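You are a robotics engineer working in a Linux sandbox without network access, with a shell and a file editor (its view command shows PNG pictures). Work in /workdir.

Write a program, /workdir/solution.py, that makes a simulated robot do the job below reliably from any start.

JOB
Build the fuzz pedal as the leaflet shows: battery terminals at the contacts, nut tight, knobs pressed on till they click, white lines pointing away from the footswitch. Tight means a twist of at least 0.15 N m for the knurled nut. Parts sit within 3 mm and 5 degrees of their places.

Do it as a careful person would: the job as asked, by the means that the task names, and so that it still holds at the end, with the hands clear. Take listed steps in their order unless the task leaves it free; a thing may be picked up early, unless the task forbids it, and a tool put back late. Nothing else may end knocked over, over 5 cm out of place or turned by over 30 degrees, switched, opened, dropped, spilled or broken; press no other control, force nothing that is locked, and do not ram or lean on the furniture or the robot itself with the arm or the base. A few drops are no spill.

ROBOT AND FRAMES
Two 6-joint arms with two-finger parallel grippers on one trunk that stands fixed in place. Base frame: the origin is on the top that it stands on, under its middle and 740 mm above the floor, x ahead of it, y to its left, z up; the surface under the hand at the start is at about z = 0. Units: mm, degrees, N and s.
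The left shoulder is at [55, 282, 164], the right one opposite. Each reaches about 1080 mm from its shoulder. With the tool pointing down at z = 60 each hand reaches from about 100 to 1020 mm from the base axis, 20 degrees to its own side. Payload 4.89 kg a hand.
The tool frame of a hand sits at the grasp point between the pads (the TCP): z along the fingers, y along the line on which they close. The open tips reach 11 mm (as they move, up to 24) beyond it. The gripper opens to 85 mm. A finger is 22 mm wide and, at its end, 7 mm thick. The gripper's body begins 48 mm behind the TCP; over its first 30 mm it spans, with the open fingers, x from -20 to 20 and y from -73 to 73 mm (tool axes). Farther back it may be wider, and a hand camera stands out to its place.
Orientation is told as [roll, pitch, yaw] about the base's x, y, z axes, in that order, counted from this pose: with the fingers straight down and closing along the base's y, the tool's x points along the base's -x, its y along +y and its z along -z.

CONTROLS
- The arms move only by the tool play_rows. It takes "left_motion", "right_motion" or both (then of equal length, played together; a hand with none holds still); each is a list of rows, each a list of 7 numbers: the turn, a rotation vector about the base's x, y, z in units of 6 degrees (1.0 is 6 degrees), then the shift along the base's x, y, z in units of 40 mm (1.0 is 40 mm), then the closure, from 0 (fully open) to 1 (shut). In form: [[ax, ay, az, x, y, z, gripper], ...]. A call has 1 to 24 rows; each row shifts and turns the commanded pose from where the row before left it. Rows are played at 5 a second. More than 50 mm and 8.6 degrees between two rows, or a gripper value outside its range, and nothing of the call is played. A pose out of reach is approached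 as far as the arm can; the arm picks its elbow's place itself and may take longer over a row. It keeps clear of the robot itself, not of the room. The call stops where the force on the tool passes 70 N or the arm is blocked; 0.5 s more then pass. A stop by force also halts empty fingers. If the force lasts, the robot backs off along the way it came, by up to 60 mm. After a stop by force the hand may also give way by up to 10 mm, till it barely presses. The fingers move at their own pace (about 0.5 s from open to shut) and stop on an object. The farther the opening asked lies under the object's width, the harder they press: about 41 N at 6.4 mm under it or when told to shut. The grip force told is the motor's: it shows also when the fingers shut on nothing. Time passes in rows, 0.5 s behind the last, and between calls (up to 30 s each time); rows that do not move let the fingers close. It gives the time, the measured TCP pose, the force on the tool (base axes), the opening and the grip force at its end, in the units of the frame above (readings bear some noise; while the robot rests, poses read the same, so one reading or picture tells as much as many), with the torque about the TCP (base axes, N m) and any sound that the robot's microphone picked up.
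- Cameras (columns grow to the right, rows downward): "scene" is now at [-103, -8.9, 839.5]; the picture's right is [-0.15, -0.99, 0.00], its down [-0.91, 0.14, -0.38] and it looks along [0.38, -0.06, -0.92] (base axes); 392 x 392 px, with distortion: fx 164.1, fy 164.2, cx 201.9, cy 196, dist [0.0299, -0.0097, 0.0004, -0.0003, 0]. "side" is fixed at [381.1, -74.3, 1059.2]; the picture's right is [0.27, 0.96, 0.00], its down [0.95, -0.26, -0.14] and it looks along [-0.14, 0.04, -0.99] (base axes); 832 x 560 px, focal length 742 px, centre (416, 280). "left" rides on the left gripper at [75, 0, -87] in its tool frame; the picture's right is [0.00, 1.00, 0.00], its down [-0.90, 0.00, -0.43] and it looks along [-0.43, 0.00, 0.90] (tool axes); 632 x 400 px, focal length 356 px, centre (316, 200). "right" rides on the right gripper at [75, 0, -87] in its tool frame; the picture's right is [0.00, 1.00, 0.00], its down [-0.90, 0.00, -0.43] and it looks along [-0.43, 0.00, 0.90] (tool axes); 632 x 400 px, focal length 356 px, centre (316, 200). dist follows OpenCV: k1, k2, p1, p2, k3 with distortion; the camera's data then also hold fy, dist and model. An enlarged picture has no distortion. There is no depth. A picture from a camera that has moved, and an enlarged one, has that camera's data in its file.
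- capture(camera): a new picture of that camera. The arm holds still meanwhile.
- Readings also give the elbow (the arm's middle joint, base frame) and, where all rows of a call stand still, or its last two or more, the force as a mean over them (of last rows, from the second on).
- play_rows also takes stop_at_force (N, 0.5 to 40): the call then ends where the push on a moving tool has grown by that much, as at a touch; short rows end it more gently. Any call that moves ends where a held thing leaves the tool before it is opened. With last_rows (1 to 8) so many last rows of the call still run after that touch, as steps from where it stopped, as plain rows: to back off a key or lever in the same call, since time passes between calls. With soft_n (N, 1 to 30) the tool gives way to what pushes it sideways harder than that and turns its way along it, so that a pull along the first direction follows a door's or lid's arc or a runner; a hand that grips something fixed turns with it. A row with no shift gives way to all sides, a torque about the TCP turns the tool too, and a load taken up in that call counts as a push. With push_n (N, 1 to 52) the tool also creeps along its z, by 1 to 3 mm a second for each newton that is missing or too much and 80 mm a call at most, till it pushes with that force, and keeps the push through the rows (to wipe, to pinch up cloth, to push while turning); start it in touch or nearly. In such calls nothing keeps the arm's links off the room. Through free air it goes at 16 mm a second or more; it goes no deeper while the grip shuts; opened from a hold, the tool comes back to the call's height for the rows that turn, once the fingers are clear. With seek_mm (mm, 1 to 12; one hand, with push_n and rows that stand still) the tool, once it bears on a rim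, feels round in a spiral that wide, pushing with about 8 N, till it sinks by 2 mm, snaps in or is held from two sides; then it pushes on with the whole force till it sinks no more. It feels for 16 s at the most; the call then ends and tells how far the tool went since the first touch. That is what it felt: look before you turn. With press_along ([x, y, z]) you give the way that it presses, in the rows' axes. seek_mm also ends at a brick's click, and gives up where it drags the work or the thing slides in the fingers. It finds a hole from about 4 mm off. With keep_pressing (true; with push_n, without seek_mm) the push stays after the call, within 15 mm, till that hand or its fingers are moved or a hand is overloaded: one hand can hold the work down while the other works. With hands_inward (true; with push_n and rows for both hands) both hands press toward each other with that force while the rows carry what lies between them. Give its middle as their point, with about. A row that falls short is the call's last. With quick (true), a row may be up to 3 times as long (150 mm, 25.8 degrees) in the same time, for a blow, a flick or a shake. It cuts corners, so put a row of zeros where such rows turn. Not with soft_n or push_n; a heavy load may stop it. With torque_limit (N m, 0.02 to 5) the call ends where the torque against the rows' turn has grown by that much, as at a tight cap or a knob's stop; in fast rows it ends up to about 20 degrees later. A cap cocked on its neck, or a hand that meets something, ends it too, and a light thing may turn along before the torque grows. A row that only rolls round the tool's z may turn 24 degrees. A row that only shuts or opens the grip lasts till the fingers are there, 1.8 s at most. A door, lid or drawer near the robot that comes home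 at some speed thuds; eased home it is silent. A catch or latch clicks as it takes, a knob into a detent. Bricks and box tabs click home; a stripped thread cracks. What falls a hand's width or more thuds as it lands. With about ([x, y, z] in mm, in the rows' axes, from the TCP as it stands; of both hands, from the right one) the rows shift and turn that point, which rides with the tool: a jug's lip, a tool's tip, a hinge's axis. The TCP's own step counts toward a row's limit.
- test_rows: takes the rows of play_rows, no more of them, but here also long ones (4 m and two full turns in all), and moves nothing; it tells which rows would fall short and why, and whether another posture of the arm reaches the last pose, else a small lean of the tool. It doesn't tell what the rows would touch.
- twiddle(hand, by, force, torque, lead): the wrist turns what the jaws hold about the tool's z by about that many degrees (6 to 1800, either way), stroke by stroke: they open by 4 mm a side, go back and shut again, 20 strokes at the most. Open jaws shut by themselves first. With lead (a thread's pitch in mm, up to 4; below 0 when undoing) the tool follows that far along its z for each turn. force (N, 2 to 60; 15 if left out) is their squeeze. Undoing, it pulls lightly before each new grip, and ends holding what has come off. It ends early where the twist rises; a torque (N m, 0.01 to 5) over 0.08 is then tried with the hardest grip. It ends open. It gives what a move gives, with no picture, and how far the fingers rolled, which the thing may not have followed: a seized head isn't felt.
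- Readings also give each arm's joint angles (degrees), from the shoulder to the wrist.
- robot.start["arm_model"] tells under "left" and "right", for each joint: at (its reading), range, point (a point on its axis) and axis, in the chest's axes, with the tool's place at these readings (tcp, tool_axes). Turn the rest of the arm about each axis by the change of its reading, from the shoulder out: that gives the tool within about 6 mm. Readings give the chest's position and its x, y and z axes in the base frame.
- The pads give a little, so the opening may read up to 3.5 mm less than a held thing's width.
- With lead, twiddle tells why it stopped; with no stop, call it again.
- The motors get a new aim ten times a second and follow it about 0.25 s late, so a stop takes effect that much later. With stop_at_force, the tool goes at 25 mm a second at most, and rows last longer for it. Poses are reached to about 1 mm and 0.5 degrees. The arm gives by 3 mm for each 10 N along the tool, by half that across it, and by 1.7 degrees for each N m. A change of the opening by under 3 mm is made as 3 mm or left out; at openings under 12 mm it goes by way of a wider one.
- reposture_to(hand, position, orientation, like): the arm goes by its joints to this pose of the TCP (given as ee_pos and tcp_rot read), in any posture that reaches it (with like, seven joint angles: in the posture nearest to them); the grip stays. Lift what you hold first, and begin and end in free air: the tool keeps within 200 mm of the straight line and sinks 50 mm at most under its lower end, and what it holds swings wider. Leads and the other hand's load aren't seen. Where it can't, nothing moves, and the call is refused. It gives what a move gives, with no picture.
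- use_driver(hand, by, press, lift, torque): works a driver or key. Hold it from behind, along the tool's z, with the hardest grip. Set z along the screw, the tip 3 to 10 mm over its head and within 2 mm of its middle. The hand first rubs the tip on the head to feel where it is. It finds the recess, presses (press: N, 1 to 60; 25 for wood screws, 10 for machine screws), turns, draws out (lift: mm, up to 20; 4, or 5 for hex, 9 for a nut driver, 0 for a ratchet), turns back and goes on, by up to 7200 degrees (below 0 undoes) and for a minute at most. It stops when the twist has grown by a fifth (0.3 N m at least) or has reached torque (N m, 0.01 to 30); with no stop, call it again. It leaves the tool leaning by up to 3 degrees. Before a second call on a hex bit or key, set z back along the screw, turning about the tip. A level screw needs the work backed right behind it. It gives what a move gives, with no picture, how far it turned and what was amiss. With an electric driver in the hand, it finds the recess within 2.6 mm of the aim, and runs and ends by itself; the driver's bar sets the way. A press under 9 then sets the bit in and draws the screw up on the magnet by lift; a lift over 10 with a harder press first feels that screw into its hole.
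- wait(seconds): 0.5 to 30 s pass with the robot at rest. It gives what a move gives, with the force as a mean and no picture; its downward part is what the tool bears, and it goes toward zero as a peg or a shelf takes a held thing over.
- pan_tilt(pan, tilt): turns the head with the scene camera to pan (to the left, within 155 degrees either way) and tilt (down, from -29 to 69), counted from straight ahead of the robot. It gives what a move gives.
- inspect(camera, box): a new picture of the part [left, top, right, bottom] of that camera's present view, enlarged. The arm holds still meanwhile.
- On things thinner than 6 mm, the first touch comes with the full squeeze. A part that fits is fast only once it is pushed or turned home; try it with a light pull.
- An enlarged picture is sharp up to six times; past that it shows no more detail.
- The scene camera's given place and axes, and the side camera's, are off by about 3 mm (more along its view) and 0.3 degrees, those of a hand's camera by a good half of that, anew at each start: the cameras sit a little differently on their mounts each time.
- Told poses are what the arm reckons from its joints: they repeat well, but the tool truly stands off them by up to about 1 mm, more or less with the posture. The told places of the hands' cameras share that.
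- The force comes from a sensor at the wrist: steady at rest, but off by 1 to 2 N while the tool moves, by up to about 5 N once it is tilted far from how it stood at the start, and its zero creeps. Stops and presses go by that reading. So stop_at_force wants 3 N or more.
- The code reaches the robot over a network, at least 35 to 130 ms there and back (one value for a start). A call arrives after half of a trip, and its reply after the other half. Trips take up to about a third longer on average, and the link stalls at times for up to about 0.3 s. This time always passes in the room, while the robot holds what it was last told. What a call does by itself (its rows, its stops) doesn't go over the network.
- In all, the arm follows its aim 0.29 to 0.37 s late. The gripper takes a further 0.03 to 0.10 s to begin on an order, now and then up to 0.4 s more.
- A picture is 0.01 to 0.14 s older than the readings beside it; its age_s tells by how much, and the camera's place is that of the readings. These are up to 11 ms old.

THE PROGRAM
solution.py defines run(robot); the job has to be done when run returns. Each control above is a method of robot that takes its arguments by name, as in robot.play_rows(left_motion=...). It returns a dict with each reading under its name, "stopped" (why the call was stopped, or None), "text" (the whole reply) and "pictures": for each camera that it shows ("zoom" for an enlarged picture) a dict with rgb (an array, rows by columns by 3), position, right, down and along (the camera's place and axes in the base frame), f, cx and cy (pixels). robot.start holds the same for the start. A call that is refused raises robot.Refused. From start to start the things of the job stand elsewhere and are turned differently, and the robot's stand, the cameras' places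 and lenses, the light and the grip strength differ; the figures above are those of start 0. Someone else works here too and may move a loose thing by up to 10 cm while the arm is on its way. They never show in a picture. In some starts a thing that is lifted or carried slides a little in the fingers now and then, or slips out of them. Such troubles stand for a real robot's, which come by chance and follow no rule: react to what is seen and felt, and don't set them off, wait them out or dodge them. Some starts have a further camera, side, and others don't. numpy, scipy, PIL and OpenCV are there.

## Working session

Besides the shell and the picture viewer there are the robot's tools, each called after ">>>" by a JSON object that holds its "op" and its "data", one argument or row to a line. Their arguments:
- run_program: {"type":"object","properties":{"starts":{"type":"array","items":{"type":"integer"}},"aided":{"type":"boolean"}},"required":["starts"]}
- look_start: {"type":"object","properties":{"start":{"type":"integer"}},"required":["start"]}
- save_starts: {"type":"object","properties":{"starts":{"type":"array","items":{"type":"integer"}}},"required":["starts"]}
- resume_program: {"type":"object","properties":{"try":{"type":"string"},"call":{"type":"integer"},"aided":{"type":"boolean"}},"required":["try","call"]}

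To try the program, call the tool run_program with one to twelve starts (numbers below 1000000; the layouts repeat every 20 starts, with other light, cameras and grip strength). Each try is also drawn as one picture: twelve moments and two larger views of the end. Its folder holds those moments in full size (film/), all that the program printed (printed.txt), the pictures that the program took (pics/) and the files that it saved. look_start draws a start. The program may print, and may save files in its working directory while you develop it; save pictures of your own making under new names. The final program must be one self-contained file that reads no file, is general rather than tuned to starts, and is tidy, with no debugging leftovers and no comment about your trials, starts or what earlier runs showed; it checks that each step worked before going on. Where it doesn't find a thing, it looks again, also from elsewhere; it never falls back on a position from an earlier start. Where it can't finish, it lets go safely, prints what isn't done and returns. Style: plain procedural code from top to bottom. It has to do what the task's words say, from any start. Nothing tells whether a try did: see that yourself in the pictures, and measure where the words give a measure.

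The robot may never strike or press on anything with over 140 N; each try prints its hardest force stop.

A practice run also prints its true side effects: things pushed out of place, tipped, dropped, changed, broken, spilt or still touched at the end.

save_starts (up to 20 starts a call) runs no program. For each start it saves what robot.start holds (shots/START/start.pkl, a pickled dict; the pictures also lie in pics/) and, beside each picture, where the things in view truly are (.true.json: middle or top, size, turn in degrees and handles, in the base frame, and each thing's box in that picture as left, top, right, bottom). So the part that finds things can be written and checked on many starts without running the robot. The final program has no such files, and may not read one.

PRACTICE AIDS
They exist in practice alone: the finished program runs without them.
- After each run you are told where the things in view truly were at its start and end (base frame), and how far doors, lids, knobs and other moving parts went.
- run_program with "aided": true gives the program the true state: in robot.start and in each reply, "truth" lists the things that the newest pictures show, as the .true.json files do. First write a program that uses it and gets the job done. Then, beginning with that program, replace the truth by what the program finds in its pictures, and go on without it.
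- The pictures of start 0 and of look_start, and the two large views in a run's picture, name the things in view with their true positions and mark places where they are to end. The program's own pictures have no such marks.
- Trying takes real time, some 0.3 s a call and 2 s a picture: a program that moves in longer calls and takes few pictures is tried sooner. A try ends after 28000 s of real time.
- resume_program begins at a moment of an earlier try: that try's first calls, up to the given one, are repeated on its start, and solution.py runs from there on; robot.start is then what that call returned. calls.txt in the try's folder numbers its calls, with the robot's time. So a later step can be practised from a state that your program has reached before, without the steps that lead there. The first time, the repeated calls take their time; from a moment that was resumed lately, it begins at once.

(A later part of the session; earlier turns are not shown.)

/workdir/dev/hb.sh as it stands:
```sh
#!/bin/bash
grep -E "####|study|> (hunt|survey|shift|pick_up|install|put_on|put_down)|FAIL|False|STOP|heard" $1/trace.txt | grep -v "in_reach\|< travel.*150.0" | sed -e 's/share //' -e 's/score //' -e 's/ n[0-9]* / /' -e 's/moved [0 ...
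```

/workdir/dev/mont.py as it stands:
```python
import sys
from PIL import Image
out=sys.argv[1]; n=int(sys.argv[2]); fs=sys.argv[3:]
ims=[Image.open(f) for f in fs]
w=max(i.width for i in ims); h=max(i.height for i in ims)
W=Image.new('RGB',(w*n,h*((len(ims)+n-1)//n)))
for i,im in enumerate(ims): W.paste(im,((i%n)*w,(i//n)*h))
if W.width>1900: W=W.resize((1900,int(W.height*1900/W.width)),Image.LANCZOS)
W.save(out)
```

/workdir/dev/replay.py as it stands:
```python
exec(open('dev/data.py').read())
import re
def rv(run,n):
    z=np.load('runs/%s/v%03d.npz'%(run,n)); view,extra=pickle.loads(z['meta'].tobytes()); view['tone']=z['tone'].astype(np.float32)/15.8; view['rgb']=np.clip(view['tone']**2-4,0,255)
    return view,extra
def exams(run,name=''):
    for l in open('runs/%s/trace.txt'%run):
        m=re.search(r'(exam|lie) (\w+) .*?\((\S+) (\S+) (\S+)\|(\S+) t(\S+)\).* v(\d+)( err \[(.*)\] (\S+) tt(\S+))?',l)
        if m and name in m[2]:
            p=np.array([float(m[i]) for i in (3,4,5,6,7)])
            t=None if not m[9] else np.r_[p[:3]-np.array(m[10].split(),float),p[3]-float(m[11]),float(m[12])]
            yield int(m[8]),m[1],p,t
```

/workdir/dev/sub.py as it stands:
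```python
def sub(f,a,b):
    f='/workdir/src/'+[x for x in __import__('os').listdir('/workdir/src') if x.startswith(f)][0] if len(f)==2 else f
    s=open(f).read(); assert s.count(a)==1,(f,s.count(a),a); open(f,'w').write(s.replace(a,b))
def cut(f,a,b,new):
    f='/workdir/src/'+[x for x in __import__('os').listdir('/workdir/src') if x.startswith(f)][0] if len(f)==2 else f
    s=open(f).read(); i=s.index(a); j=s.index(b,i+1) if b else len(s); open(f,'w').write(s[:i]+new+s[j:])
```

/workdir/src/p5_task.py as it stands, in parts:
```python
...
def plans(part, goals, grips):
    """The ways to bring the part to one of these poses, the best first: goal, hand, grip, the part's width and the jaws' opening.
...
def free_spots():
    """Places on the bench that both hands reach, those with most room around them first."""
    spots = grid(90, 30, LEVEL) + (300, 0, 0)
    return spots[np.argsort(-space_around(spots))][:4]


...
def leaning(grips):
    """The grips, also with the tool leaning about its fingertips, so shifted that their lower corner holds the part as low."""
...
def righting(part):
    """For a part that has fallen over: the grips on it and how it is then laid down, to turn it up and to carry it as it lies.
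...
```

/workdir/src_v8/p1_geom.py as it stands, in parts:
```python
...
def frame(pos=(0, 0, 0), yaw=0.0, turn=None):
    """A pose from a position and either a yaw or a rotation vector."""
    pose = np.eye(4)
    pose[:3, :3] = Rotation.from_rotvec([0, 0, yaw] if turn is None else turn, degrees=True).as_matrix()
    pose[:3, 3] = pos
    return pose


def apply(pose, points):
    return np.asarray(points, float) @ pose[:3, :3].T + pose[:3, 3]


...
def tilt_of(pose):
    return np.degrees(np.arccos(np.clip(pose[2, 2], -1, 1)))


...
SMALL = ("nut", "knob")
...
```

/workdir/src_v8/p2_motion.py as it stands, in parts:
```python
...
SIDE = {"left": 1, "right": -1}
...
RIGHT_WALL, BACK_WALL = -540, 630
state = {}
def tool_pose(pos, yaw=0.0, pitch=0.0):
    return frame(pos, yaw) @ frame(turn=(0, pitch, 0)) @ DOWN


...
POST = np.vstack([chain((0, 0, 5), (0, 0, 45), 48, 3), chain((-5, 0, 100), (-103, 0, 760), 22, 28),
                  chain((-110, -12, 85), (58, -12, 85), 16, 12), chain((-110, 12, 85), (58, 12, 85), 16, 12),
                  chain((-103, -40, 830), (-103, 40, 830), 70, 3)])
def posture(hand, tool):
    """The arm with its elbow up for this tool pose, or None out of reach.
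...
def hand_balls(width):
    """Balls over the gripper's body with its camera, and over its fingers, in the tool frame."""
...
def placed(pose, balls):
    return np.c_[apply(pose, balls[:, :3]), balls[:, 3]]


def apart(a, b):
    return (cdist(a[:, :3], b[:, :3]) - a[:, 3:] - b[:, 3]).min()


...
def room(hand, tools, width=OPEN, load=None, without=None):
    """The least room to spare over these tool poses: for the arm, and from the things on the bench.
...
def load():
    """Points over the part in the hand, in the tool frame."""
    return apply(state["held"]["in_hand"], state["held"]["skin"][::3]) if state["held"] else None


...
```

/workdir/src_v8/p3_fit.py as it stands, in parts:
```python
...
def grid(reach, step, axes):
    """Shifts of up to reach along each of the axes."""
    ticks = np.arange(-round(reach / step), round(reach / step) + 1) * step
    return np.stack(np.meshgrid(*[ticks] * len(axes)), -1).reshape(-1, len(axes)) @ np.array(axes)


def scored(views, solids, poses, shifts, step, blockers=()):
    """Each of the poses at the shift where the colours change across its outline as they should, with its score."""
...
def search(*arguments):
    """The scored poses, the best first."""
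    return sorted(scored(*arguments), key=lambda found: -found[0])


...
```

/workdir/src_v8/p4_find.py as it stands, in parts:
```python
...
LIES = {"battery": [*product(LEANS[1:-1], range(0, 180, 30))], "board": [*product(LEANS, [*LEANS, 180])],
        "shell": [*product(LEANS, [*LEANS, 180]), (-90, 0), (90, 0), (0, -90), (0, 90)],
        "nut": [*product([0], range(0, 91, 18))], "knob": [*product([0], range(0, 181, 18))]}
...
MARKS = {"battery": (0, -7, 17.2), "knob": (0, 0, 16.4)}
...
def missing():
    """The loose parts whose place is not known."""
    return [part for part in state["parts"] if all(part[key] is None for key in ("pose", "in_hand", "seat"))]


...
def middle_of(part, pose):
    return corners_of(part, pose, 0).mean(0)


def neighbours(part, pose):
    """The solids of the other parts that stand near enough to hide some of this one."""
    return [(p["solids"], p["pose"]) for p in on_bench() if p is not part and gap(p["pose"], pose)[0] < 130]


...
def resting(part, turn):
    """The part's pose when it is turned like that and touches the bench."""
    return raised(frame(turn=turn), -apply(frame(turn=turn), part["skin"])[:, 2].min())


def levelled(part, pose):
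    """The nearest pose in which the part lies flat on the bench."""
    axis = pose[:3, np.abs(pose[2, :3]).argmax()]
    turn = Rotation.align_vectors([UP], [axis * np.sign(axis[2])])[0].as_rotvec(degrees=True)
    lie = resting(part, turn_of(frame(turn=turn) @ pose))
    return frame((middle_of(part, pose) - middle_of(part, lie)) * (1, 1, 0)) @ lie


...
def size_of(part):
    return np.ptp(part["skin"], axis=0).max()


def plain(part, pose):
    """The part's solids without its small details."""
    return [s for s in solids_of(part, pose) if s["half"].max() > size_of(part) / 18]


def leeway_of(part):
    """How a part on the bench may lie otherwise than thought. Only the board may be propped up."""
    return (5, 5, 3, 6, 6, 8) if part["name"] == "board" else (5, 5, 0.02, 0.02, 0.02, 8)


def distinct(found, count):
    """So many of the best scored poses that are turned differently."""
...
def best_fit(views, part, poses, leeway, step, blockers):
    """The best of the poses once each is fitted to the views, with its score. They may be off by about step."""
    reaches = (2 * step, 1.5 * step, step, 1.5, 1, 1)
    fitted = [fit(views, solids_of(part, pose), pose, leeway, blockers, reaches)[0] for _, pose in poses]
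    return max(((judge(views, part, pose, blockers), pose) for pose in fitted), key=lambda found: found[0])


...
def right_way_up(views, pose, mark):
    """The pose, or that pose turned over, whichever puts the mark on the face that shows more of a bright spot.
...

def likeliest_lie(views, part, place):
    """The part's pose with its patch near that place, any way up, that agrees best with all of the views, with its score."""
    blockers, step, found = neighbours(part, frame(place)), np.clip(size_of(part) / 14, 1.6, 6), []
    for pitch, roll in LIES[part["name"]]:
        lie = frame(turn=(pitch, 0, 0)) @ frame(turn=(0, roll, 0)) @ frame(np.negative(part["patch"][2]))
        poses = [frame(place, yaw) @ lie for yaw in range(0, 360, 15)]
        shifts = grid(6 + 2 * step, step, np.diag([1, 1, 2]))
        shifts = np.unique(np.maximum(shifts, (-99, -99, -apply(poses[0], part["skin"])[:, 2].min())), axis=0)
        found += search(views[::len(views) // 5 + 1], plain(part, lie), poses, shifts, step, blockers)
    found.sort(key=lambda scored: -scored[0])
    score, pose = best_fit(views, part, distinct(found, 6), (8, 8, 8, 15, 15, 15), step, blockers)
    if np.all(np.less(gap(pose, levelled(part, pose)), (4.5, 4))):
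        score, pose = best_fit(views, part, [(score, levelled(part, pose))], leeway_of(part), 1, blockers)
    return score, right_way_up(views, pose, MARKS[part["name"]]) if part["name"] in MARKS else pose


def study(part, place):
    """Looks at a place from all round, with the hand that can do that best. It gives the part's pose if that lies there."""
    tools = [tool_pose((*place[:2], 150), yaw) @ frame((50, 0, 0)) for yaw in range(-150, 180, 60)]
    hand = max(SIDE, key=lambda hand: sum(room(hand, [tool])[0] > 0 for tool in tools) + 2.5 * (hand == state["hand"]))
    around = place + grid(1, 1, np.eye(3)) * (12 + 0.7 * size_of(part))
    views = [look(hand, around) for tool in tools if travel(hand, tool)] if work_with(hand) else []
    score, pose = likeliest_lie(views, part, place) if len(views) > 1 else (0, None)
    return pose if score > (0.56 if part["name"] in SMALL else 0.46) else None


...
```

>>> {"op": "run_program", "data": {
  "starts": [20,23,26,27,30,31,34,36,38,39],
  "aided": true
}}

```text
start 20: the program ran to its end; ended at 1635 s after 1190 calls; force stops 0; side effects: none; picture: runs/050_start20/film.png
truly, at the start (base frame, mm): pedal chassis middle [277.0, -37.0, 29.0], turned -11.0 degrees; block battery middle [227.0, 186.0, 9.0], turned 108.0 degrees; circuit board middle [384.0, 74.0, 15.0], turned -56.0 degrees; pedal shell middle [137.0, 34.0, 16.0], turned -29.0 degrees; knurled nut middle [404.0, 171.0, 5.0], turned 60.0 degrees; pointer knob middle [108.0, -238.0, 8.0], turned 43.0 degrees; pointer knob middle [210.0, -210.0, 8.0], turned 67.0 degrees; pointer knob middle [317.0, -127.0, 8.0], turned -83.0 degrees; pedal leaflet middle [564.0, -8.0, 133.0], turned -89.0 degrees; board rest middle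 [253.0, 95.0, 8.0], turned -90.0 degrees; pickup cover middle [328.0, 420.0, 10.0], turned -87.0 degrees; steel pole middle [243.0, 360.0, 17.0], turned -90.0 degrees
truly, at the end (base frame, mm): pedal chassis middle [281.0, -39.0, 29.0], turned -11.0 degrees; block battery middle [285.0, -19.0, 15.0], turned -11.0 degrees; circuit board middle [285.0, -18.0, 40.0], turned -11.0 degrees; pedal shell middle [282.0, -39.0, 22.0], turned -12.0 degrees; knurled nut middle [273.0, -76.0, 43.0], turned -88.0 degrees; pointer knob middle [303.0, -5.0, 50.0], turned -12.0 degrees; pointer knob middle [274.0, 1.0, 50.0], turned -11.0 degrees; pointer knob middle [283.0, -31.0, 50.0], turned -11.0 degrees; pedal leaflet middle [564.0, -8.0, 133.0], turned -89.0 degrees; board rest middle [252.0, 108.0, 8.0], turned -81.0 degrees
The pedal is built.
nut past placed 21
calls 1190 clock 1635 cpu 317 real 2116

start 23: the program ran to its end; ended at 1937 s after 1339 calls; force stops 0; side effects: none; picture: runs/050_start23/film.png
truly, at the start (base frame, mm): pedal chassis middle [415.0, -68.0, 29.0], turned -79.0 degrees; block battery middle [159.0, 101.0, 9.0], turned -52.0 degrees; circuit board middle [411.0, 224.0, 15.0], turned -88.0 degrees; pedal shell middle [178.0, -135.0, 16.0], turned -95.0 degrees; knurled nut middle [220.0, 300.0, 5.0], turned 92.0 degrees; pointer knob middle [267.0, -121.0, 8.0], turned -106.0 degrees; pointer knob middle [300.0, -77.0, 8.0], turned -11.0 degrees; pointer knob middle [519.0, -224.0, 8.0], turned 143.0 degrees; pedal leaflet middle [627.0, 20.0, 133.0], turned -90.0 degrees; pickup leaflet middle [627.0, 660.0, 133.0], turned -90.0 degrees; pickup cover middle [378.0, 470.0, 10.0], turned -87.0 degrees
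truly, at the end (base frame, mm): pedal chassis middle [417.0, -69.0, 29.0], turned -80.0 degrees; block battery middle [437.0, -65.0, 15.0], turned -80.0 degrees; circuit board middle [437.0, -65.0, 40.0], turned -80.0 degrees; pedal shell middle [417.0, -69.0, 22.0], turned -80.0 degrees; knurled nut middle [379.0, -76.0, 43.0], turned -44.0 degrees; pointer knob middle [451.0, -47.0, 50.0], turned -80.0 degrees; pointer knob middle [456.0, -77.0, 50.0], turned -80.0 degrees; pointer knob middle [424.0, -67.0, 50.0], turned -80.0 degrees; board rest middle [303.0, 145.0, 8.0], turned -90.0 degrees; pedal leaflet middle [627.0, 20.0, 133.0], turned -90.0 degrees
The pedal is built.
nut past placed -8
calls 1339 clock 1937 cpu 328 real 2474

start 26: the program ran to its end; ended at 1593 s after 1102 calls; force stops 0; side effects: none; picture: runs/050_start26/film.png
truly, at the start (base frame, mm): pedal chassis middle [362.0, -55.0, 29.0], turned -116.0 degrees; block battery middle [167.0, 99.0, 9.0], turned -157.0 degrees; circuit board middle [358.0, 91.0, 26.0], turned 157.0 degrees; pedal shell middle [168.0, -145.0, 16.0], turned -53.0 degrees; knurled nut middle [381.0, 182.0, 5.0], turned 10.0 degrees; pointer knob middle [363.0, -313.0, 8.0], turned 92.0 degrees; pointer knob middle [360.0, -186.0, 8.0], turned 75.0 degrees; pointer knob middle [441.0, -209.0, 8.0], turned -166.0 degrees; pedal leaflet middle [554.0, 64.0, 133.0], turned -88.0 degrees; board rest middle [373.0, 56.0, 8.0], turned -114.0 degrees; pickup cover middle [378.0, 420.0, 10.0], turned -87.0 degrees; steel pole middle [293.0, 360.0, 17.0], turned -90.0 degrees; steel pole middle [293.0, 390.0, 17.0], turned -90.0 degrees; steel pole middle [253.0, 360.0, 17.0], turned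 -90.0 degrees; steel pole middle [293.0, 420.0, 17.0], turned -90.0 degrees; steel pole middle [253.0, 390.0, 17.0], turned -90.0 degrees
truly, at the end (base frame, mm): pedal chassis middle [364.0, -54.0, 29.0], turned -118.0 degrees; block battery middle [382.0, -63.0, 15.0], turned -118.0 degrees; circuit board middle [382.0, -64.0, 40.0], turned -118.0 degrees; pedal shell middle [364.0, -54.0, 22.0], turned -118.0 degrees; knurled nut middle [330.0, -37.0, 43.0], turned -74.0 degrees; pointer knob middle [390.0, -85.0, 50.0], turned -117.0 degrees; pointer knob middle [371.0, -58.0, 50.0], turned -118.0 degrees; pointer knob middle [404.0, -58.0, 50.0], turned -117.0 degrees; board rest middle [373.0, 55.0, 8.0], turned -114.0 degrees; pedal leaflet middle [554.0, 64.0, 133.0], turned -88.0 degrees
The pedal is built.
nut past placed 21
calls 1102 clock 1593 cpu 338 real 2195

start 27: the program ran to its end; ended at 1420 s after 1002 calls; force stops 0; side effects: none; picture: runs/050_start27/film.png
truly, at the start (base frame, mm): pedal chassis middle [393.0, -126.0, 29.0], turned -78.0 degrees; block battery middle [201.0, 165.0, 9.0], turned -49.0 degrees; circuit board middle [421.0, 210.0, 15.0], turned 64.0 degrees; pedal shell middle [242.0, -63.0, 16.0], turned 100.0 degrees; knurled nut middle [340.0, -23.0, 5.0], turned 92.0 degrees; pointer knob middle [151.0, -294.0, 8.0], turned -23.0 degrees; pointer knob middle [266.0, -223.0, 8.0], turned -3.0 degrees; pointer knob middle [373.0, -254.0, 8.0], turned 132.0 degrees; pedal leaflet middle [596.0, -15.0, 133.0], turned -94.0 degrees; board rest middle [303.0, 45.0, 8.0], turned -90.0 degrees; pickup cover middle [378.0, 370.0, 10.0], turned -87.0 degrees; steel pole middle [293.0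, 310.0, 17.0], turned -90.0 degrees; steel pole middle [293.0, 340.0, 17.0], turned -90.0 degrees; steel pole middle [253.0, 310.0, 17.0], turned -90.0 degrees; steel pole middle [293.0, 370.0, 17.0], turned -90.0 degrees; steel pole middle [253.0, 340.0, 17.0], turned -90.0 degrees
truly, at the end (base frame, mm): pedal chassis middle [393.0, -125.0, 29.0], turned -81.0 degrees; block battery middle [414.0, -121.0, 15.0], turned -81.0 degrees; circuit board middle [414.0, -121.0, 40.0], turned -81.0 degrees; pedal shell middle [393.0, -124.0, 22.0], turned -81.0 degrees; knurled nut middle [356.0, -131.0, 43.0], turned 77.0 degrees; pointer knob middle [151.0, -294.0, 8.0], turned -23.0 degrees; pointer knob middle [266.0, -223.0, 8.0], turned -3.0 degrees; pointer knob middle [458.0, -390.0, 9.0], turned -68.0 degrees; board rest middle [297.0, 61.0, 8.0], turned -78.0 degrees; pedal leaflet middle [596.0, -15.0, 133.0], turned -94.0 degrees
Not done: knob, knob, knob.
nut past placed -46
calls 1002 clock 1420 cpu 284 real 1894

start 30: the program ran to its end; ended at 2021 s after 1423 calls; force stops 1, the hardest at 70 N; side effects: none; picture: runs/050_start30/film.png
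truly, at the start (base frame, mm): pedal chassis middle [232.0, -97.0, 29.0], turned -32.0 degrees; block battery middle [342.0, 112.0, 9.0], turned 143.0 degrees; circuit board middle [293.0, 143.0, 15.0], turned -166.0 degrees; pedal shell middle [69.0, -206.0, 16.0], turned 55.0 degrees; knurled nut middle [463.0, 78.0, 5.0], turned -19.0 degrees; pointer knob middle [381.0, -356.0, 8.0], turned -40.0 degrees; pointer knob middle [331.0, -293.0, 8.0], turned 50.0 degrees; pointer knob middle [379.0, -129.0, 8.0], turned 54.0 degrees; pedal leaflet middle [582.0, -196.0, 133.0], turned -91.0 degrees; board rest middle [303.0, 45.0, 8.0], turned -90.0 degrees; pickup cover middle [378.0, 370.0, 10.0], turned -87.0 degrees; steel pole middle [293.0, 310.0, 17.0], turned -90.0 degrees; steel pole middle [293.0, 340.0, 17.0], turned -90.0 degrees; steel pole middle [253.0, 310.0, 17.0], turned -90.0 degrees; steel pole middle [293.0, 370.0, 17.0], turned -90.0 degrees; steel pole middle [253.0, 340.0, 17.0], turned -90.0 degrees
truly, at the end (base frame, mm): pedal chassis middle [227.0, -93.0, 29.0], turned -34.0 degrees; block battery middle [239.0, -76.0, 15.0], turned -34.0 degrees; circuit board middle [239.0, -75.0, 40.0], turned -34.0 degrees; pedal shell middle [227.0, -93.0, 22.0], turned -33.0 degrees; knurled nut middle [206.0, -125.0, 43.0], turned -73.0 degrees; pointer knob middle [261.0, -69.0, 50.0], turned -33.0 degrees; pointer knob middle [236.0, -53.0, 50.0], turned -33.0 degrees; pointer knob middle [232.0, -86.0, 50.0], turned -33.0 degrees; board rest middle [302.0, 47.0, 8.0], turned -88.0 degrees; pedal leaflet middle [582.0, -196.0, 133.0], turned -91.0 degrees
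The pedal is built.
nut past placed 21
calls 1423 clock 2021 cpu 353 real 2592

start 31: the program ran to its end; ended at 1823 s after 1260 calls; force stops 0; side effects: none; picture: runs/050_start31/film.png
truly, at the start (base frame, mm): pedal chassis middle [197.0, 38.0, 29.0], turned 16.0 degrees; block battery middle [51.0, 213.0, 9.0], turned -162.0 degrees; circuit board middle [411.0, 146.0, 15.0], turned 25.0 degrees; pedal shell middle [402.0, 28.0, 16.0], turned -5.0 degrees; knurled nut middle [422.0, 243.0, 5.0], turned -66.0 degrees; pointer knob middle [320.0, -133.0, 8.0], turned 1.0 degrees; pointer knob middle [289.0, -90.0, 8.0], turned -162.0 degrees; pointer knob middle [280.0, -21.0, 8.0], turned 173.0 degrees; pedal leaflet middle [581.0, 88.0, 133.0], turned -85.0 degrees; pickup leaflet middle [627.0, 660.0, 133.0], turned -90.0 degrees; pickup cover middle [378.0, 470.0, 10.0], turned -87.0 degrees; steel pole middle [293.0, 410.0, 17.0], turned -90.0 degrees; steel pole middle [293.0, 440.0, 17.0], turned -90.0 degrees; steel pole middle [293.0, 470.0, 17.0], turned -90.0 degrees; steel pole middle [293.0, 500.0, 17.0], turned -90.0 degrees; board rest middle [303.0, 145.0, 8.0], turned -90.0 degrees
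truly, at the end (base frame, mm): pedal chassis middle [200.0, 36.0, 29.0], turned 16.0 degrees; block battery middle [194.0, 56.0, 15.0], turned 16.0 degrees; circuit board middle [194.0, 56.0, 40.0], turned 16.0 degrees; pedal shell middle [200.0, 36.0, 22.0], turned 16.0 degrees; knurled nut middle [210.0, 0.0, 43.0], turned 147.0 degrees; pointer knob middle [175.0, 68.0, 50.0], turned 16.0 degrees; pointer knob middle [198.0, 44.0, 50.0], turned 16.0 degrees; pointer knob middle [204.0, 77.0, 50.0], turned 16.0 degrees; board rest middle [292.0, 128.0, 8.0], turned -100.0 degrees; pedal leaflet middle [581.0, 88.0, 133.0], turned -85.0 degrees
The pedal is built.
nut past placed -88
calls 1260 clock 1823 cpu 314 real 2358

start 34: the program ran to its end; ended at 2295 s after 1637 calls; force stops 1, the hardest at 70 N; side effects: none; picture: runs/050_start34/film.png
truly, at the start (base frame, mm): pedal chassis middle [348.0, -74.0, 29.0], turned 178.0 degrees; block battery middle [294.0, 185.0, 9.0], turned 136.0 degrees; circuit board middle [252.0, -17.0, 22.0], turned 29.0 degrees; pedal shell middle [429.0, -289.0, 16.0], turned 91.0 degrees; knurled nut middle [319.0, 85.0, 5.0], turned -150.0 degrees; pointer knob middle [105.0, -55.0, 8.0], turned -29.0 degrees; pointer knob middle [260.0, -101.0, 8.0], turned 37.0 degrees; pointer knob middle [385.0, -192.0, 8.0], turned -87.0 degrees; pedal leaflet middle [533.0, 34.0, 133.0], turned -94.0 degrees; pickup cover middle [328.0, 420.0, 10.0], turned -87.0 degrees
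truly, at the end (base frame, mm): pedal chassis middle [350.0, -74.0, 29.0], turned 175.0 degrees; block battery middle [349.0, -94.0, 15.0], turned 175.0 degrees; circuit board middle [348.0, -95.0, 40.0], turned 175.0 degrees; pedal shell middle [351.0, -73.0, 22.0], turned 175.0 degrees; knurled nut middle [354.0, -36.0, 43.0], turned -62.0 degrees; pointer knob middle [332.0, -110.0, 50.0], turned 175.0 degrees; pointer knob middle [350.0, -82.0, 50.0], turned 175.0 degrees; pointer knob middle [362.0, -113.0, 50.0], turned 175.0 degrees; pedal leaflet middle [533.0, 34.0, 133.0], turned -94.0 degrees; board rest middle [198.0, 48.0, 8.0], turned -96.0 degrees
The pedal is built.
nut past placed -98
calls 1637 clock 2295 cpu 500 real 3003

start 36: the program ran to its end; ended at 1792 s after 1322 calls; force stops 0; side effects: none; picture: runs/050_start36/film.png
truly, at the start (base frame, mm): pedal chassis middle [132.0, -28.0, 29.0], turned -25.0 degrees; block battery middle [247.0, 274.0, 9.0], turned -62.0 degrees; circuit board middle [163.0, 157.0, 15.0], turned 117.0 degrees; pedal shell middle [337.0, -276.0, 16.0], turned -157.0 degrees; knurled nut middle [435.0, 88.0, 5.0], turned -9.0 degrees; pointer knob middle [322.0, -50.0, 8.0], turned 49.0 degrees; pointer knob middle [216.0, -154.0, 8.0], turned 52.0 degrees; pointer knob middle [471.0, -270.0, 8.0], turned -57.0 degrees; pedal leaflet middle [629.0, 4.0, 133.0], turned -89.0 degrees; board rest middle [303.0, 95.0, 8.0], turned -90.0 degrees; pickup cover middle [378.0, 420.0, 10.0], turned -87.0 degrees; steel pole middle [293.0, 360.0, 17.0], turned -90.0 degrees; steel pole middle [293.0, 390.0, 17.0], turned -90.0 degrees
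truly, at the end (base frame, mm): pedal chassis middle [133.0, -30.0, 29.0], turned -25.0 degrees; block battery middle [142.0, -12.0, 15.0], turned -25.0 degrees; circuit board middle [142.0, -11.0, 40.0], turned -25.0 degrees; pedal shell middle [133.0, -30.0, 22.0], turned -25.0 degrees; knurled nut middle [117.0, -64.0, 43.0], turned -73.0 degrees; pointer knob middle [136.0, 11.0, 50.0], turned -24.0 degrees; pointer knob middle [137.0, -23.0, 50.0], turned -23.0 degrees; pointer knob middle [163.0, -2.0, 50.0], turned -25.0 degrees; board rest middle [303.0, 95.0, 8.0], turned -90.0 degrees; pedal leaflet middle [629.0, 4.0, 133.0], turned -89.0 degrees
The pedal is built.
nut past placed 22
calls 1322 clock 1792 cpu 324 real 2393

start 38: the program ran to its end; ended at 1531 s after 1168 calls; force stops 0; side effects: none; picture: runs/050_start38/film.png
truly, at the start (base frame, mm): pedal chassis middle [333.0, 55.0, 29.0], turned 72.0 degrees; block battery middle [295.0, 225.0, 9.0], turned 148.0 degrees; circuit board middle [364.0, -97.0, 15.0], turned 175.0 degrees; pedal shell middle [136.0, 77.0, 16.0], turned -118.0 degrees; knurled nut middle [403.0, 260.0, 5.0], turned -45.0 degrees; pointer knob middle [269.0, -145.0, 8.0], turned 17.0 degrees; pointer knob middle [269.0, -50.0, 8.0], turned 62.0 degrees; pointer knob middle [414.0, -36.0, 8.0], turned 98.0 degrees; pedal leaflet middle [614.0, 111.0, 133.0], turned -87.0 degrees; pickup leaflet middle [627.0, 660.0, 133.0], turned -90.0 degrees; pickup cover middle [378.0, 470.0, 10.0], turned -87.0 degrees; board rest middle [303.0, 145.0, 8.0], turned -90.0 degrees
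truly, at the end (base frame, mm): pedal chassis middle [336.0, 55.0, 29.0], turned 71.0 degrees; block battery middle [317.0, 61.0, 15.0], turned 71.0 degrees; circuit board middle [316.0, 61.0, 40.0], turned 71.0 degrees; pedal shell middle [336.0, 54.0, 22.0], turned 70.0 degrees; knurled nut middle [372.0, 42.0, 43.0], turned -13.0 degrees; pointer knob middle [305.0, 81.0, 50.0], turned 71.0 degrees; pointer knob middle [328.0, 57.0, 50.0], turned 71.0 degrees; pointer knob middle [295.0, 53.0, 50.0], turned 71.0 degrees; board rest middle [299.0, 148.0, 8.0], turned -89.0 degrees; pedal leaflet middle [614.0, 111.0, 133.0], turned -87.0 degrees
The pedal is built.
nut past placed 24
calls 1168 clock 1531 cpu 323 real 2125

start 39: the program ran to its end; ended at 1599 s after 1187 calls; force stops 0; side effects: none; picture: runs/050_start39/film.png
truly, at the start (base frame, mm): pedal chassis middle [176.0, 137.0, 29.0], turned 72.0 degrees; block battery middle [216.0, -7.0, 9.0], turned 97.0 degrees; circuit board middle [264.0, -151.0, 15.0], turned -88.0 degrees; pedal shell middle [244.0, -403.0, 16.0], turned -160.0 degrees; knurled nut middle [339.0, 84.0, 5.0], turned 107.0 degrees; pointer knob middle [134.0, -172.0, 8.0], turned -24.0 degrees; pointer knob middle [329.0, -210.0, 8.0], turned -83.0 degrees; pointer knob middle [308.0, -58.0, 8.0], turned 94.0 degrees; pedal leaflet middle [508.0, -152.0, 133.0], turned -87.0 degrees; pickup cover middle [328.0, 370.0, 10.0], turned -87.0 degrees; board rest middle [253.0, 45.0, 8.0], turned -90.0 degrees
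truly, at the end (base frame, mm): pedal chassis middle [180.0, 136.0, 29.0], turned 70.0 degrees; block battery middle [161.0, 143.0, 15.0], turned 70.0 degrees; circuit board middle [160.0, 143.0, 40.0], turned 70.0 degrees; pedal shell middle [180.0, 136.0, 22.0], turned 70.0 degrees; knurled nut middle [215.0, 123.0, 43.0], turned -103.0 degrees; pointer knob middle [139.0, 135.0, 50.0], turned 71.0 degrees; pointer knob middle [150.0, 163.0, 50.0], turned 69.0 degrees; pointer knob middle [173.0, 138.0, 50.0], turned 70.0 degrees; pedal leaflet middle [508.0, -152.0, 133.0], turned -87.0 degrees; board rest middle [253.0, 45.0, 8.0], turned -91.0 degrees
The pedal is built.
nut past placed -86
calls 1187 clock 1599 cpu 290 real 2140
```

```bash
cd /workdir; grep -n "past placed" -B8 dev/trace.py | head -30; dev/hb.sh runs/050_start27 | awk '/install knob/{f=1} f' | cut -c1-125 | head -50; for r in 30 34; do echo == $r; grep -n "70 N\|passed\|too large" runs/050_start$r/trace.txt | cut -c1-220; grep STOP runs/050_start$r/trace.txt | grep -v "held thing\|changed by\|torque" | cut -c1-240; done
```

```text
18-    np.savez_compressed('v%03d.npz'%TR['n'],tone=np.clip(view['tone']*15.8,0,255).round().astype(np.uint8),meta=np.frombuffer(pickle.dumps((dict(view,tone=None),extra)),np.uint8))
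19-    return 'v%03d'%TR['n']
20-_call=call
21-def call(control,**a):
22-    r=_call(control,**a); TR['calls']+=1
23-    if r.get('truth'):
24-        TR['truth']=r['truth']; d={q['name']:q for q in r['truth']}; n,c=d.get('knurled nut'),d.get('pedal shell')
25-        if n and c and 40<n['centre'][2]<50:
26:            rel=wrap(n['yaw']-d.get('pedal chassis',c)['yaw']); TR.setdefault('placed',rel); TR['nut']='nut past placed %.0f'%wrap(TR['placed']-rel)
905 > install knob (0.0 8.0 41.3|0.0 t0.0) t=1286
905 > pick_up left knob (0.0 0.0 30.2|75.0 t0.0) 17 37 t=1286
916 > put_on left (0.0 8.0 41.3|0.0 t0.0) t=1300
918 . l 16 (404.0 -166.4 125.4|-52.4 t0.2) F [-0.7, -1.4, -0.1] Tz -0.02 w 26.8 0.1 heard: thud
918 #### dropped knob row 13 of 21
919 < travel left (419.1 -126.5 135.0|-5.5 t0.0) = False
919 < see_pedal left (402.0 -122.8 71.5|-5.5 t0.0) = False
919 < put_on = False
921 > hunt knob [6] t=1308
959 study knob [ 402. -177. 12.] 0.83 (400.0 -178.3 0.0|-149.4 t0.0) v228 v233 cpu 12 err [ 0. -0.3 0.3] -0.4 tt0
959 > pick_up left knob (0.0 0.0 30.2|45.0 t0.0) 17 37 t=1346
970 > put_on left (0.0 8.0 41.3|0.0 t0.0) t=1375
972 #### dropped knob row 8 of 11
973 < travel left (414.6 -138.6 135.0|-35.2 t0.1) = False
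973 < see_pedal left (401.7 -122.5 71.6|-35.2 t0.1) = False
973 < put_on = False
975 > hunt knob [6] t=1381
1000 study knob [ 462. -393. 6.] 0.87 (452.2 -390.1 14.2|-177.4 t127.0) v243 v244 cpu 5 err [0.8 0.1 0.2] -109.4 tt90
1000 > shift_part knob -80.65640408394196 t=1401
1000 > shift_part knob -80.65640408394196 t=1401
1000 > shift_part knob -80.65640408394196 t=1401
1000 > shift_part knob -80.65640408394196 t=1401
1000 > shift_part knob -80.65640408394196 t=1401
1000 > shift_part knob -80.65640408394196 t=1401
1000 > shift_part knob -80.65640408394196 t=1401
1000 > shift_part knob -80.65640408394196 t=1401
1000 > shift_part knob -80.65640408394196 t=1401
1000 > shift_part knob -80.65640408394196 t=1401
1000 > shift_part knob -80.65640408394196 t=1401
1000 > shift_part knob -80.65640408394196 t=1401
1000 > shift_part knob -80.65640408394196 t=1401
1000 > shift_part knob -80.65640408394196 t=1401
1000 > shift_part knob -80.65640408394196 t=1401
1000 > shift_part knob -80.65640408394196 t=1401
1000 > shift_part knob -80.65640408394196 t=1401
1000 > shift_part knob -80.65640408394196 t=1401
1000 > shift_part knob -80.65640408394196 t=1401
1000 > shift_part knob -80.65640408394196 t=1401
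1000 > shift_part knob -80.65640408394196 t=1401
1000 > shift_part knob -80.65640408394196 t=1401
1000 < install = False
== 30
367:789    . l 12 (212.8 -127.8 71.9|-54.5 t0.7) F [-0.1, -1.7, 2.1] Tz -0.04 w 9.9 1.8 STOP row 5 (left hand): the force on the tool passed its limit at 70 N (the readings are from after the stop); the commanded pose is
789    . l 12 (212.8 -127.8 71.9|-54.5 t0.7) F [-0.1, -1.7, 2.1] Tz -0.04 w 9.9 1.8 STOP row 5 (left hand): the force on the tool passed its limit at 70 N (the readings are from after the stop); the commanded pose is now the mea 
== 34
533:1237    . l 8 (352.8 -35.7 71.9|-32.9 t0.9) F [0.3, -0.4, 2.1] Tz 0.02 w 13.6 0.0 STOP row 7 (left hand): the force on the tool passed its limit at 70 N (the readings are from after the stop); the commanded pose is n
1237    . l 8 (352.8 -35.7 71.9|-32.9 t0.9) F [0.3, -0.4, 2.1] Tz 0.02 w 13.6 0.0 STOP row 7 (left hand): the force on the tool passed its limit at 70 N (the readings are from after the stop); the commanded pose is now the mea 
```

```bash
cd /workdir; ls runs/050_start27/state_*; cat dev/resume.py; cat > dev/x27.py <<'E'
exec(open('dev/replay.py').read())
np.set_printoptions(precision=1,suppress=True,linewidth=170)
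import glob
f=sorted(glob.glob('runs/050_start27/state_*.pkl'),key=lambda s:int(s.split('_')[-1][:-4]))[-1]
s=pickle.load(open(f,'rb')); s=s[0] if isinstance(s,tuple) else s
state.update(s); state['pedal']=[p for p in state['parts'] if p['name']=='chassis'][0]
part=missing()[0]
tools=[tool_pose((462,-393,150), yaw) @ frame((50, 0, 0)) for yaw in range(-150, 180, 60)]
for h in SIDE: print(h,[round(room(h,[t])[0]) for t in tools])
for name,pose in (('seen',None),('true',None)):
  for yaw in range(0,360,45):
    part['pose']=frame((455,-390,0),yaw)@resting(part,(127 if name=='seen' else 90,0,0))
    out=[]
    for grips,lies in righting(part):
        goals=[frame(spot,turn)@lie for turn in (0,45,-45,90,-90,135,-135,180) for spot in free_spots() for lie in lies]
        pl=plans(part,goals,leaning(grips)); out.append((len(pl),{p[1] for p in pl}))
    print(name,yaw,out)
E
python3 dev/x27.py
```

```text
runs/050_start27/state_104.pkl
runs/050_start27/state_190.pkl
runs/050_start27/state_240.pkl
runs/050_start27/state_321.pkl
runs/050_start27/state_402.pkl
runs/050_start27/state_452.pkl
runs/050_start27/state_680.pkl
runs/050_start27/state_735.pkl
runs/050_start27/state_921.pkl
runs/050_start27/state_975.pkl


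# ---- dev: goes on from a saved state
def begin(robot):
    state.update(pickle.load(open(RESUME,'rb')),robot=robot,reading=robot.start)
    for h in SIDE:
        if np.allclose(state['lens'][h],LENS): state['lens'][h]=LENS
    TR['calls']=int(RESUME.split('_')[-1][:-4])
    return True
_inst=install
def install(name,seat):
    if any(p['seat'] is not None and gap(p['seat'],seat)[0]<1 for p in state['parts']): return True
    return _inst(name,seat)Traceback (most recent call last):
  File "/workdir/dev/x27.py", line 9, in <module>
    for h in SIDE: print(h,[round(room(h,[t])[0]) for t in tools])
                            ~~~~~^^^^^^^^^^^^^^^^
OverflowError: cannot convert float infinity to integer
```

```bash
cd /workdir; sed -i 's/\[round(room(h,\[t\])\[0\]) for t in tools\]/np.array([room(h,[t])[0] for t in tools])/' dev/x27.py; cat >> dev/x27.py <<'E'
print('terms')
for h in SIDE:
  for yaw in range(-180,180,45):
    tool=tool_pose((455,-390,26),yaw); arm=posture(h,tool)
    if arm is None: print(h,yaw,None); continue
    own=placed(tool,np.vstack(hand_balls(30))); every=np.vstack([arm['near'],arm['middle'],arm['far'],own])
    print(h,yaw,np.array([arm['slack'],apart(own,arm['near'])-25,apart(every,POST)-12,(every@[0,1,0,-1]).min()-RIGHT_WALL,(own@[0,1,0,-1]).min()-RIGHT_WALL,room(h,[tool],30)[0]]))
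E
python3 dev/x27.py
```

```text
left [-inf 67.6 63.9 -inf -inf -inf]
right [  4.2  23.9  10.2 -20.  -42.1 -30.8]
seen 0 [(0, set()), (0, set())]
seen 45 [(0, set()), (0, set())]
seen 90 [(0, set()), (0, set())]
seen 135 [(0, set()), (4, {'right'})]
seen 180 [(0, set()), (9, {'left', 'right'})]
seen 225 [(0, set()), (7, {'left', 'right'})]
seen 270 [(0, set()), (6, {'left', 'right'})]
seen 315 [(0, set()), (0, set())]
true 0 [(0, set()), (18, {'left', 'right'})]
true 45 [(0, set()), (13, {'left', 'right'})]
true 90 [(0, set()), (16, {'left', 'right'})]
true 135 [(2, {'right'}), (13, {'left', 'right'})]
true 180 [(6, {'left', 'right'}), (24, {'left', 'right'})]
true 225 [(6, {'left', 'right'}), (16, {'left', 'right'})]
true 270 [(6, {'left', 'right'}), (20, {'left', 'right'})]
true 315 [(0, set()), (13, {'left', 'right'})]
terms
left -180 [ 28.1 398.6  84.9  81.4  81.4   8.5]
left -135 [ 28.1 391.   84.9  95.   95.    8.5]
left -90 [ 28.1 354.8  84.9 106.  109.    8.5]
left -45 [ 28.1 342.7  84.9  95.   95.    8.5]
left 0 [ 28.1 374.3  84.9  81.4  81.4   8.5]
left 45 [ 28.1 391.   84.9  63.8  63.8   8.5]
left 90 [ 28.1 401.9  84.9  44.   44.    8.5]
left 135 [-14.2 401.9  84.9  63.8  63.8 -14.2]
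right -180 [  5.7 244.9 179.2  -7.2  81.4  -7.2]
right -135 [185.7 228.6 179.2  -7.2  95.   -7.2]
right -90 [280.  224.3 179.2  -7.2 109.   -7.2]
right -45 [280.  188.  179.2  -7.2  95.   -7.2]
right 0 [280.  181.5 179.2  -7.2  81.4  -7.2]
right 45 [280.  216.6 179.2  -7.2  63.8  -7.2]
right 90 [242.3 224.3 179.2  -7.2  44.   -7.2]
right 135 [ 62.3 244.9 179.2  -7.2  63.8  -7.2]
```

```bash
cd /workdir; cat dev/restudy.py; grep -h "study" runs/050_*/trace.txt | awk '{print}' | grep -v "^[0-9]* *>" | sed -e 's/  */ /g' | awk '{ if ($0 ~ /err/) print }' | python3 -c "
import sys,re
for l in sys.stdin:
    m=re.search(r'study (\w+) .*?\] (\S+) \((\S+) (\S+) (\S+)\|(\S+) t(\S+)\) v(\d+) v(\d+).* err \[(.*)\] (\S+) tt(\S+)',l)
    if not m: continue
    e=[float(x) for x in m[10].split()]; s=float(m[2]); t=float(m[7]); tt=float(m[12])
    if s>0.4 and (max(map(abs,e))>2.5 or abs(t-tt)>5): print(m[1],s,m[3],m[4],m[5],'t',t,'tt',tt,'n',int(m[9])-int(m[8])+1,e)
"; grep -h "study" runs/050_*/trace.txt | grep -c err
```

```text
exec(open('dev/replay.py').read())
# re-judges the studies of runs
for run in sys.argv[2:]:
  for l in open('runs/%s/trace.txt'%run):
    m=re.search(r'study (\w+) \[.*?\] (\S+) \((\S+) (\S+) (\S+)\|(\S+) t(\S+)\) v(\d+) v(\d+) cpu \d+ err \[(.*)\] (\S+) tt(\S+)',l)
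    if m and eval(sys.argv[1],dict(name=m[1],s=float(m[2]),err=norm(np.array(m[10].split(),float)))):
        V=[rv(run,i) for i in range(int(m[8]),int(m[9])+1)]; _,part,place,T,bench=V[0][1]; state['parts']=bench
        s,p=likeliest_lie([v for v,_ in V],part,place); q=min(T,key=lambda q:norm(q['centre']-middle_of(part,p)))
        print(run[-7:],'v'+m[8],m[1],'was',m[2],'now %.2f'%s,'tilt %.0f tt%s'%(tilt_of(p),q['tilt']),'err',(middle_of(part,p)-q['centre']).round(),flush=True)
nut 0.93 410.9 -14.7 0.0 t 0.0 tt 180.0 n 5 [-1.1, 0.3, -0.5]
knob 0.87 452.2 -390.1 14.2 t 127.0 tt 90.0 n 2 [0.8, 0.1, 0.2]
knob 0.67 267.0 -118.6 0.0 t 0.0 tt 90.0 n 6 [1.0, 0.4, -0.7]
knob 0.67 267.4 -117.0 1.7 t 4.9 tt 90.0 n 6 [1.3, 1.3, 0.9]
knob 0.76 385.6 -70.4 8.9 t 84.9 tt 0.0 n 5 [0.2, -0.3, 1.6]
nut 0.71 330.3 150.0 14.9 t 45.0 tt 132.0 n 6 [0.2, 0.8, 0.1]
nut 0.69 330.5 129.9 13.8 t 41.4 tt 133.0 n 5 [0.6, 0.9, -0.9]
nut 0.93 252.7 88.6 0.0 t 0.0 tt 180.0 n 5 [0.7, -0.4, -0.5]
battery 0.66 394.6 94.5 1.1 t 5.1 tt 0.0 n 5 [0.3, -0.2, 0.9]
nut 0.93 343.0 10.1 0.0 t 0.0 tt 180.0 n 5 [1.0, -0.9, -0.5]
nut 0.79 335.9 153.1 13.9 t 41.0 tt 137.0 n 6 [-0.0, 0.1, 0.3]
knob 0.67 293.7 -43.2 16.7 t 180.0 tt 90.0 n 6 [0.7, -0.2, -0.5]
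145
```

```bash
cd /workdir; nproc; python3 - <<'E'
exec(open('dev/sub.py').read())
cut('p4','def likeliest_lie','def study','''def likeliest_lie(views, part, place):
    """The part's pose with its patch near that place, any way up, that agrees best with all of the views, with its score.

    A pose in which it lies flat on the bench is preferred to one that needs a prop.
    """
    blockers, step, found, flat = neighbours(part, frame(place)), np.clip(size_of(part) / 14, 1.6, 6), [], []
    for pitch, roll in LIES[part["name"]]:
        lie = frame(turn=(pitch, 0, 0)) @ frame(turn=(0, roll, 0)) @ frame(np.negative(part["patch"][2]))
        poses = [frame(place, yaw) @ lie for yaw in range(0, 360, 15)]
        shifts = grid(6 + 2 * step, step, np.diag([1, 1, 2]))
        shifts = np.unique(np.maximum(shifts, (-99, -99, -apply(poses[0], part["skin"])[:, 2].min())), axis=0)
        ranked = search(views[::len(views) // 5 + 1], plain(part, lie), poses, shifts, step, blockers)
        found += ranked
        flat += distinct(ranked, 2) if pitch % 90 == roll % 90 == 0 else []
    found.sort(key=lambda scored: -scored[0])
    score, pose = best_fit(views, part, distinct(found, 6), (8, 8, 8, 15, 15, 15), step, blockers)
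    flat = [(score, levelled(part, other)) for score, other in [(score, pose), *flat]]
    flat_score, flat_pose = best_fit(views, part, flat, leeway_of(part), step, blockers)
    if flat_score > score - 0.04:
        score, pose = flat_score, flat_pose
    return score, right_way_up(views, pose, MARKS[part["name"]]) if part["name"] in MARKS else pose


''')
E
cat > dev/restudy2.py <<'E'
exec(open('dev/replay.py').read())
from multiprocessing import Pool
def one(a):
    run,m=a
    V=[rv(run,i) for i in range(int(m[8]),int(m[9])+1)]; _,part,place,T,bench=V[0][1]; state['parts']=bench
    t0=time.process_time(); s,p=likeliest_lie([v for v,_ in V],part,place); q=min(T,key=lambda q:norm(q['centre']-middle_of(part,p)))
    dt=abs(tilt_of(p)-q['tilt']); dt0=abs(float(m[7])-q['tilt'])
    if m[1]=='nut': dt=min(dt,abs(180-tilt_of(p)-q['tilt'])); dt0=min(dt0,abs(180-float(m[7])-q['tilt']))
    e=norm(middle_of(part,p)-q['centre']); e0=norm(np.array(m[10].split(),float))
    return run,m[8],m[1],float(m[2]),s,dt0,dt,e0,e,q['tilt'],time.process_time()-t0
jobs=[]
for run in sys.argv[2:]:
  for l in open('runs/%s/trace.txt'%run):
    m=re.search(r'study (\w+) \[.*?\] (\S+) \((\S+) (\S+) (\S+)\|(\S+) t(\S+)\) v(\d+) v(\d+) cpu \d+ err \[(.*)\] (\S+) tt(\S+)',l)
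    if m and eval(sys.argv[1],dict(name=m[1],s=float(m[2]),err=norm(np.array(m[10].split(),float)))): jobs.append((run,[m[i] for i in range(13)]))
cv2.setNumThreads(1)
with Pool(int(os.environ.get('J',4))) as P: R=P.map(one,jobs,1)
pickle.dump(R,open('dev/restudy2.pkl','wb'))
print(len(R),'cpu %.0f'%np.mean([r[-1] for r in R]))
for r in R:
    thr=0.56 if r[2] in SMALL else 0.46
    if (max(r[3],r[4])>thr) and (max(r[5],r[6])>4 or max(r[7],r[8])>2.5 or min(r[3],r[4])<thr): print('%s v%s %s score %.2f>%.2f tilterr %.0f>%.0f poserr %.1f>%.1f tt%s'%r[:10])
E
export OMP_NUM_THREADS=1 OPENBLAS_NUM_THREADS=1; J=$(nproc) python3 dev/restudy2.py "True" $(cd runs; ls -d 050_*)
```

```text
2
Still running in the background as job /tmp/bash_jobs.1000/d613a3870fa1 (pid 14030).
```

```bash
cat /tmp/bash_jobs.1000/d613a3870fa1/stdout /tmp/bash_jobs.1000/d613a3870fa1/stderr | cut -c1-150
```

```text
2
145 cpu 14
050_start27 v243 knob score 0.87>0.87 tilterr 37>37 poserr 0.8>0.9 tt90
050_start30 v214 knob score 0.61>0.61 tilterr 4>0 poserr 2.6>1.3 tt90
050_start30 v243 knob score 0.67>0.67 tilterr 90>90 poserr 1.3>1.2 tt90
050_start30 v259 knob score 0.67>0.67 tilterr 85>90 poserr 2.0>1.5 tt90
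050_start30 v302 knob score 0.76>0.91 tilterr 85>0 poserr 1.6>0.5 tt0
050_start31 v163 nut score 0.69>0.69 tilterr 6>6 poserr 1.4>1.3 tt133
050_start34 v076 battery score 0.66>0.66 tilterr 5>0 poserr 1.0>0.6 tt0
050_start34 v137 battery score 0.76>0.76 tilterr 0>0 poserr 2.7>2.6 tt180
050_start38 v247 knob score 0.67>0.81 tilterr 90>0 poserr 0.9>0.8 tt90
```

```bash
cd /workdir; python3 dev/mont.py pics/m1.png 4 runs/050_start30/v24[3-8].jpg runs/050_start27/v24[34].jpg; cat > dev/x30.py <<'E'
exec(open('dev/replay.py').read())
np.set_printoptions(precision=2,suppress=True,linewidth=170)
for run,a,b in (('050_start30',243,248),('050_start27',243,244)):
    V=[rv(run,i) for i in range(a,b+1)]; _,part,place,T,bench=V[0][1]; state['parts']=bench; views=[v for v,_ in V]
    q=min(T,key=lambda q:norm(q['centre']-place)); print(place,q['centre'],q['yaw'],q['tilt'])
    bl=neighbours(part,frame(place)); out=[]
    for yaw in range(0,180,15):
        lie=frame(yaw=yaw)@resting(part,(0,90,0)); p=frame((np.array(q['centre'])-middle_of(part,lie))*(1,1,0))@lie
        s,p=best_fit(views,part,[(0,p)],leeway_of(part),1.6,bl); out.append(s)
    print(np.array(out))
E
python3 dev/x30.py
```

```text
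[ 267. -117.    6.] [266.0, -119.0, 9.0] -23.0 90
[0.42 0.36 0.37 0.59 0.6  0.61 0.6  0.39 0.43 0.5  0.56 0.56]
[ 462. -393.    6.] [458.0, -390.0, 9.0] -68.0 90
[0.79 0.87 0.87 0.85 0.64 0.69 0.73 0.75 0.76 0.71 0.67 0.66]
```

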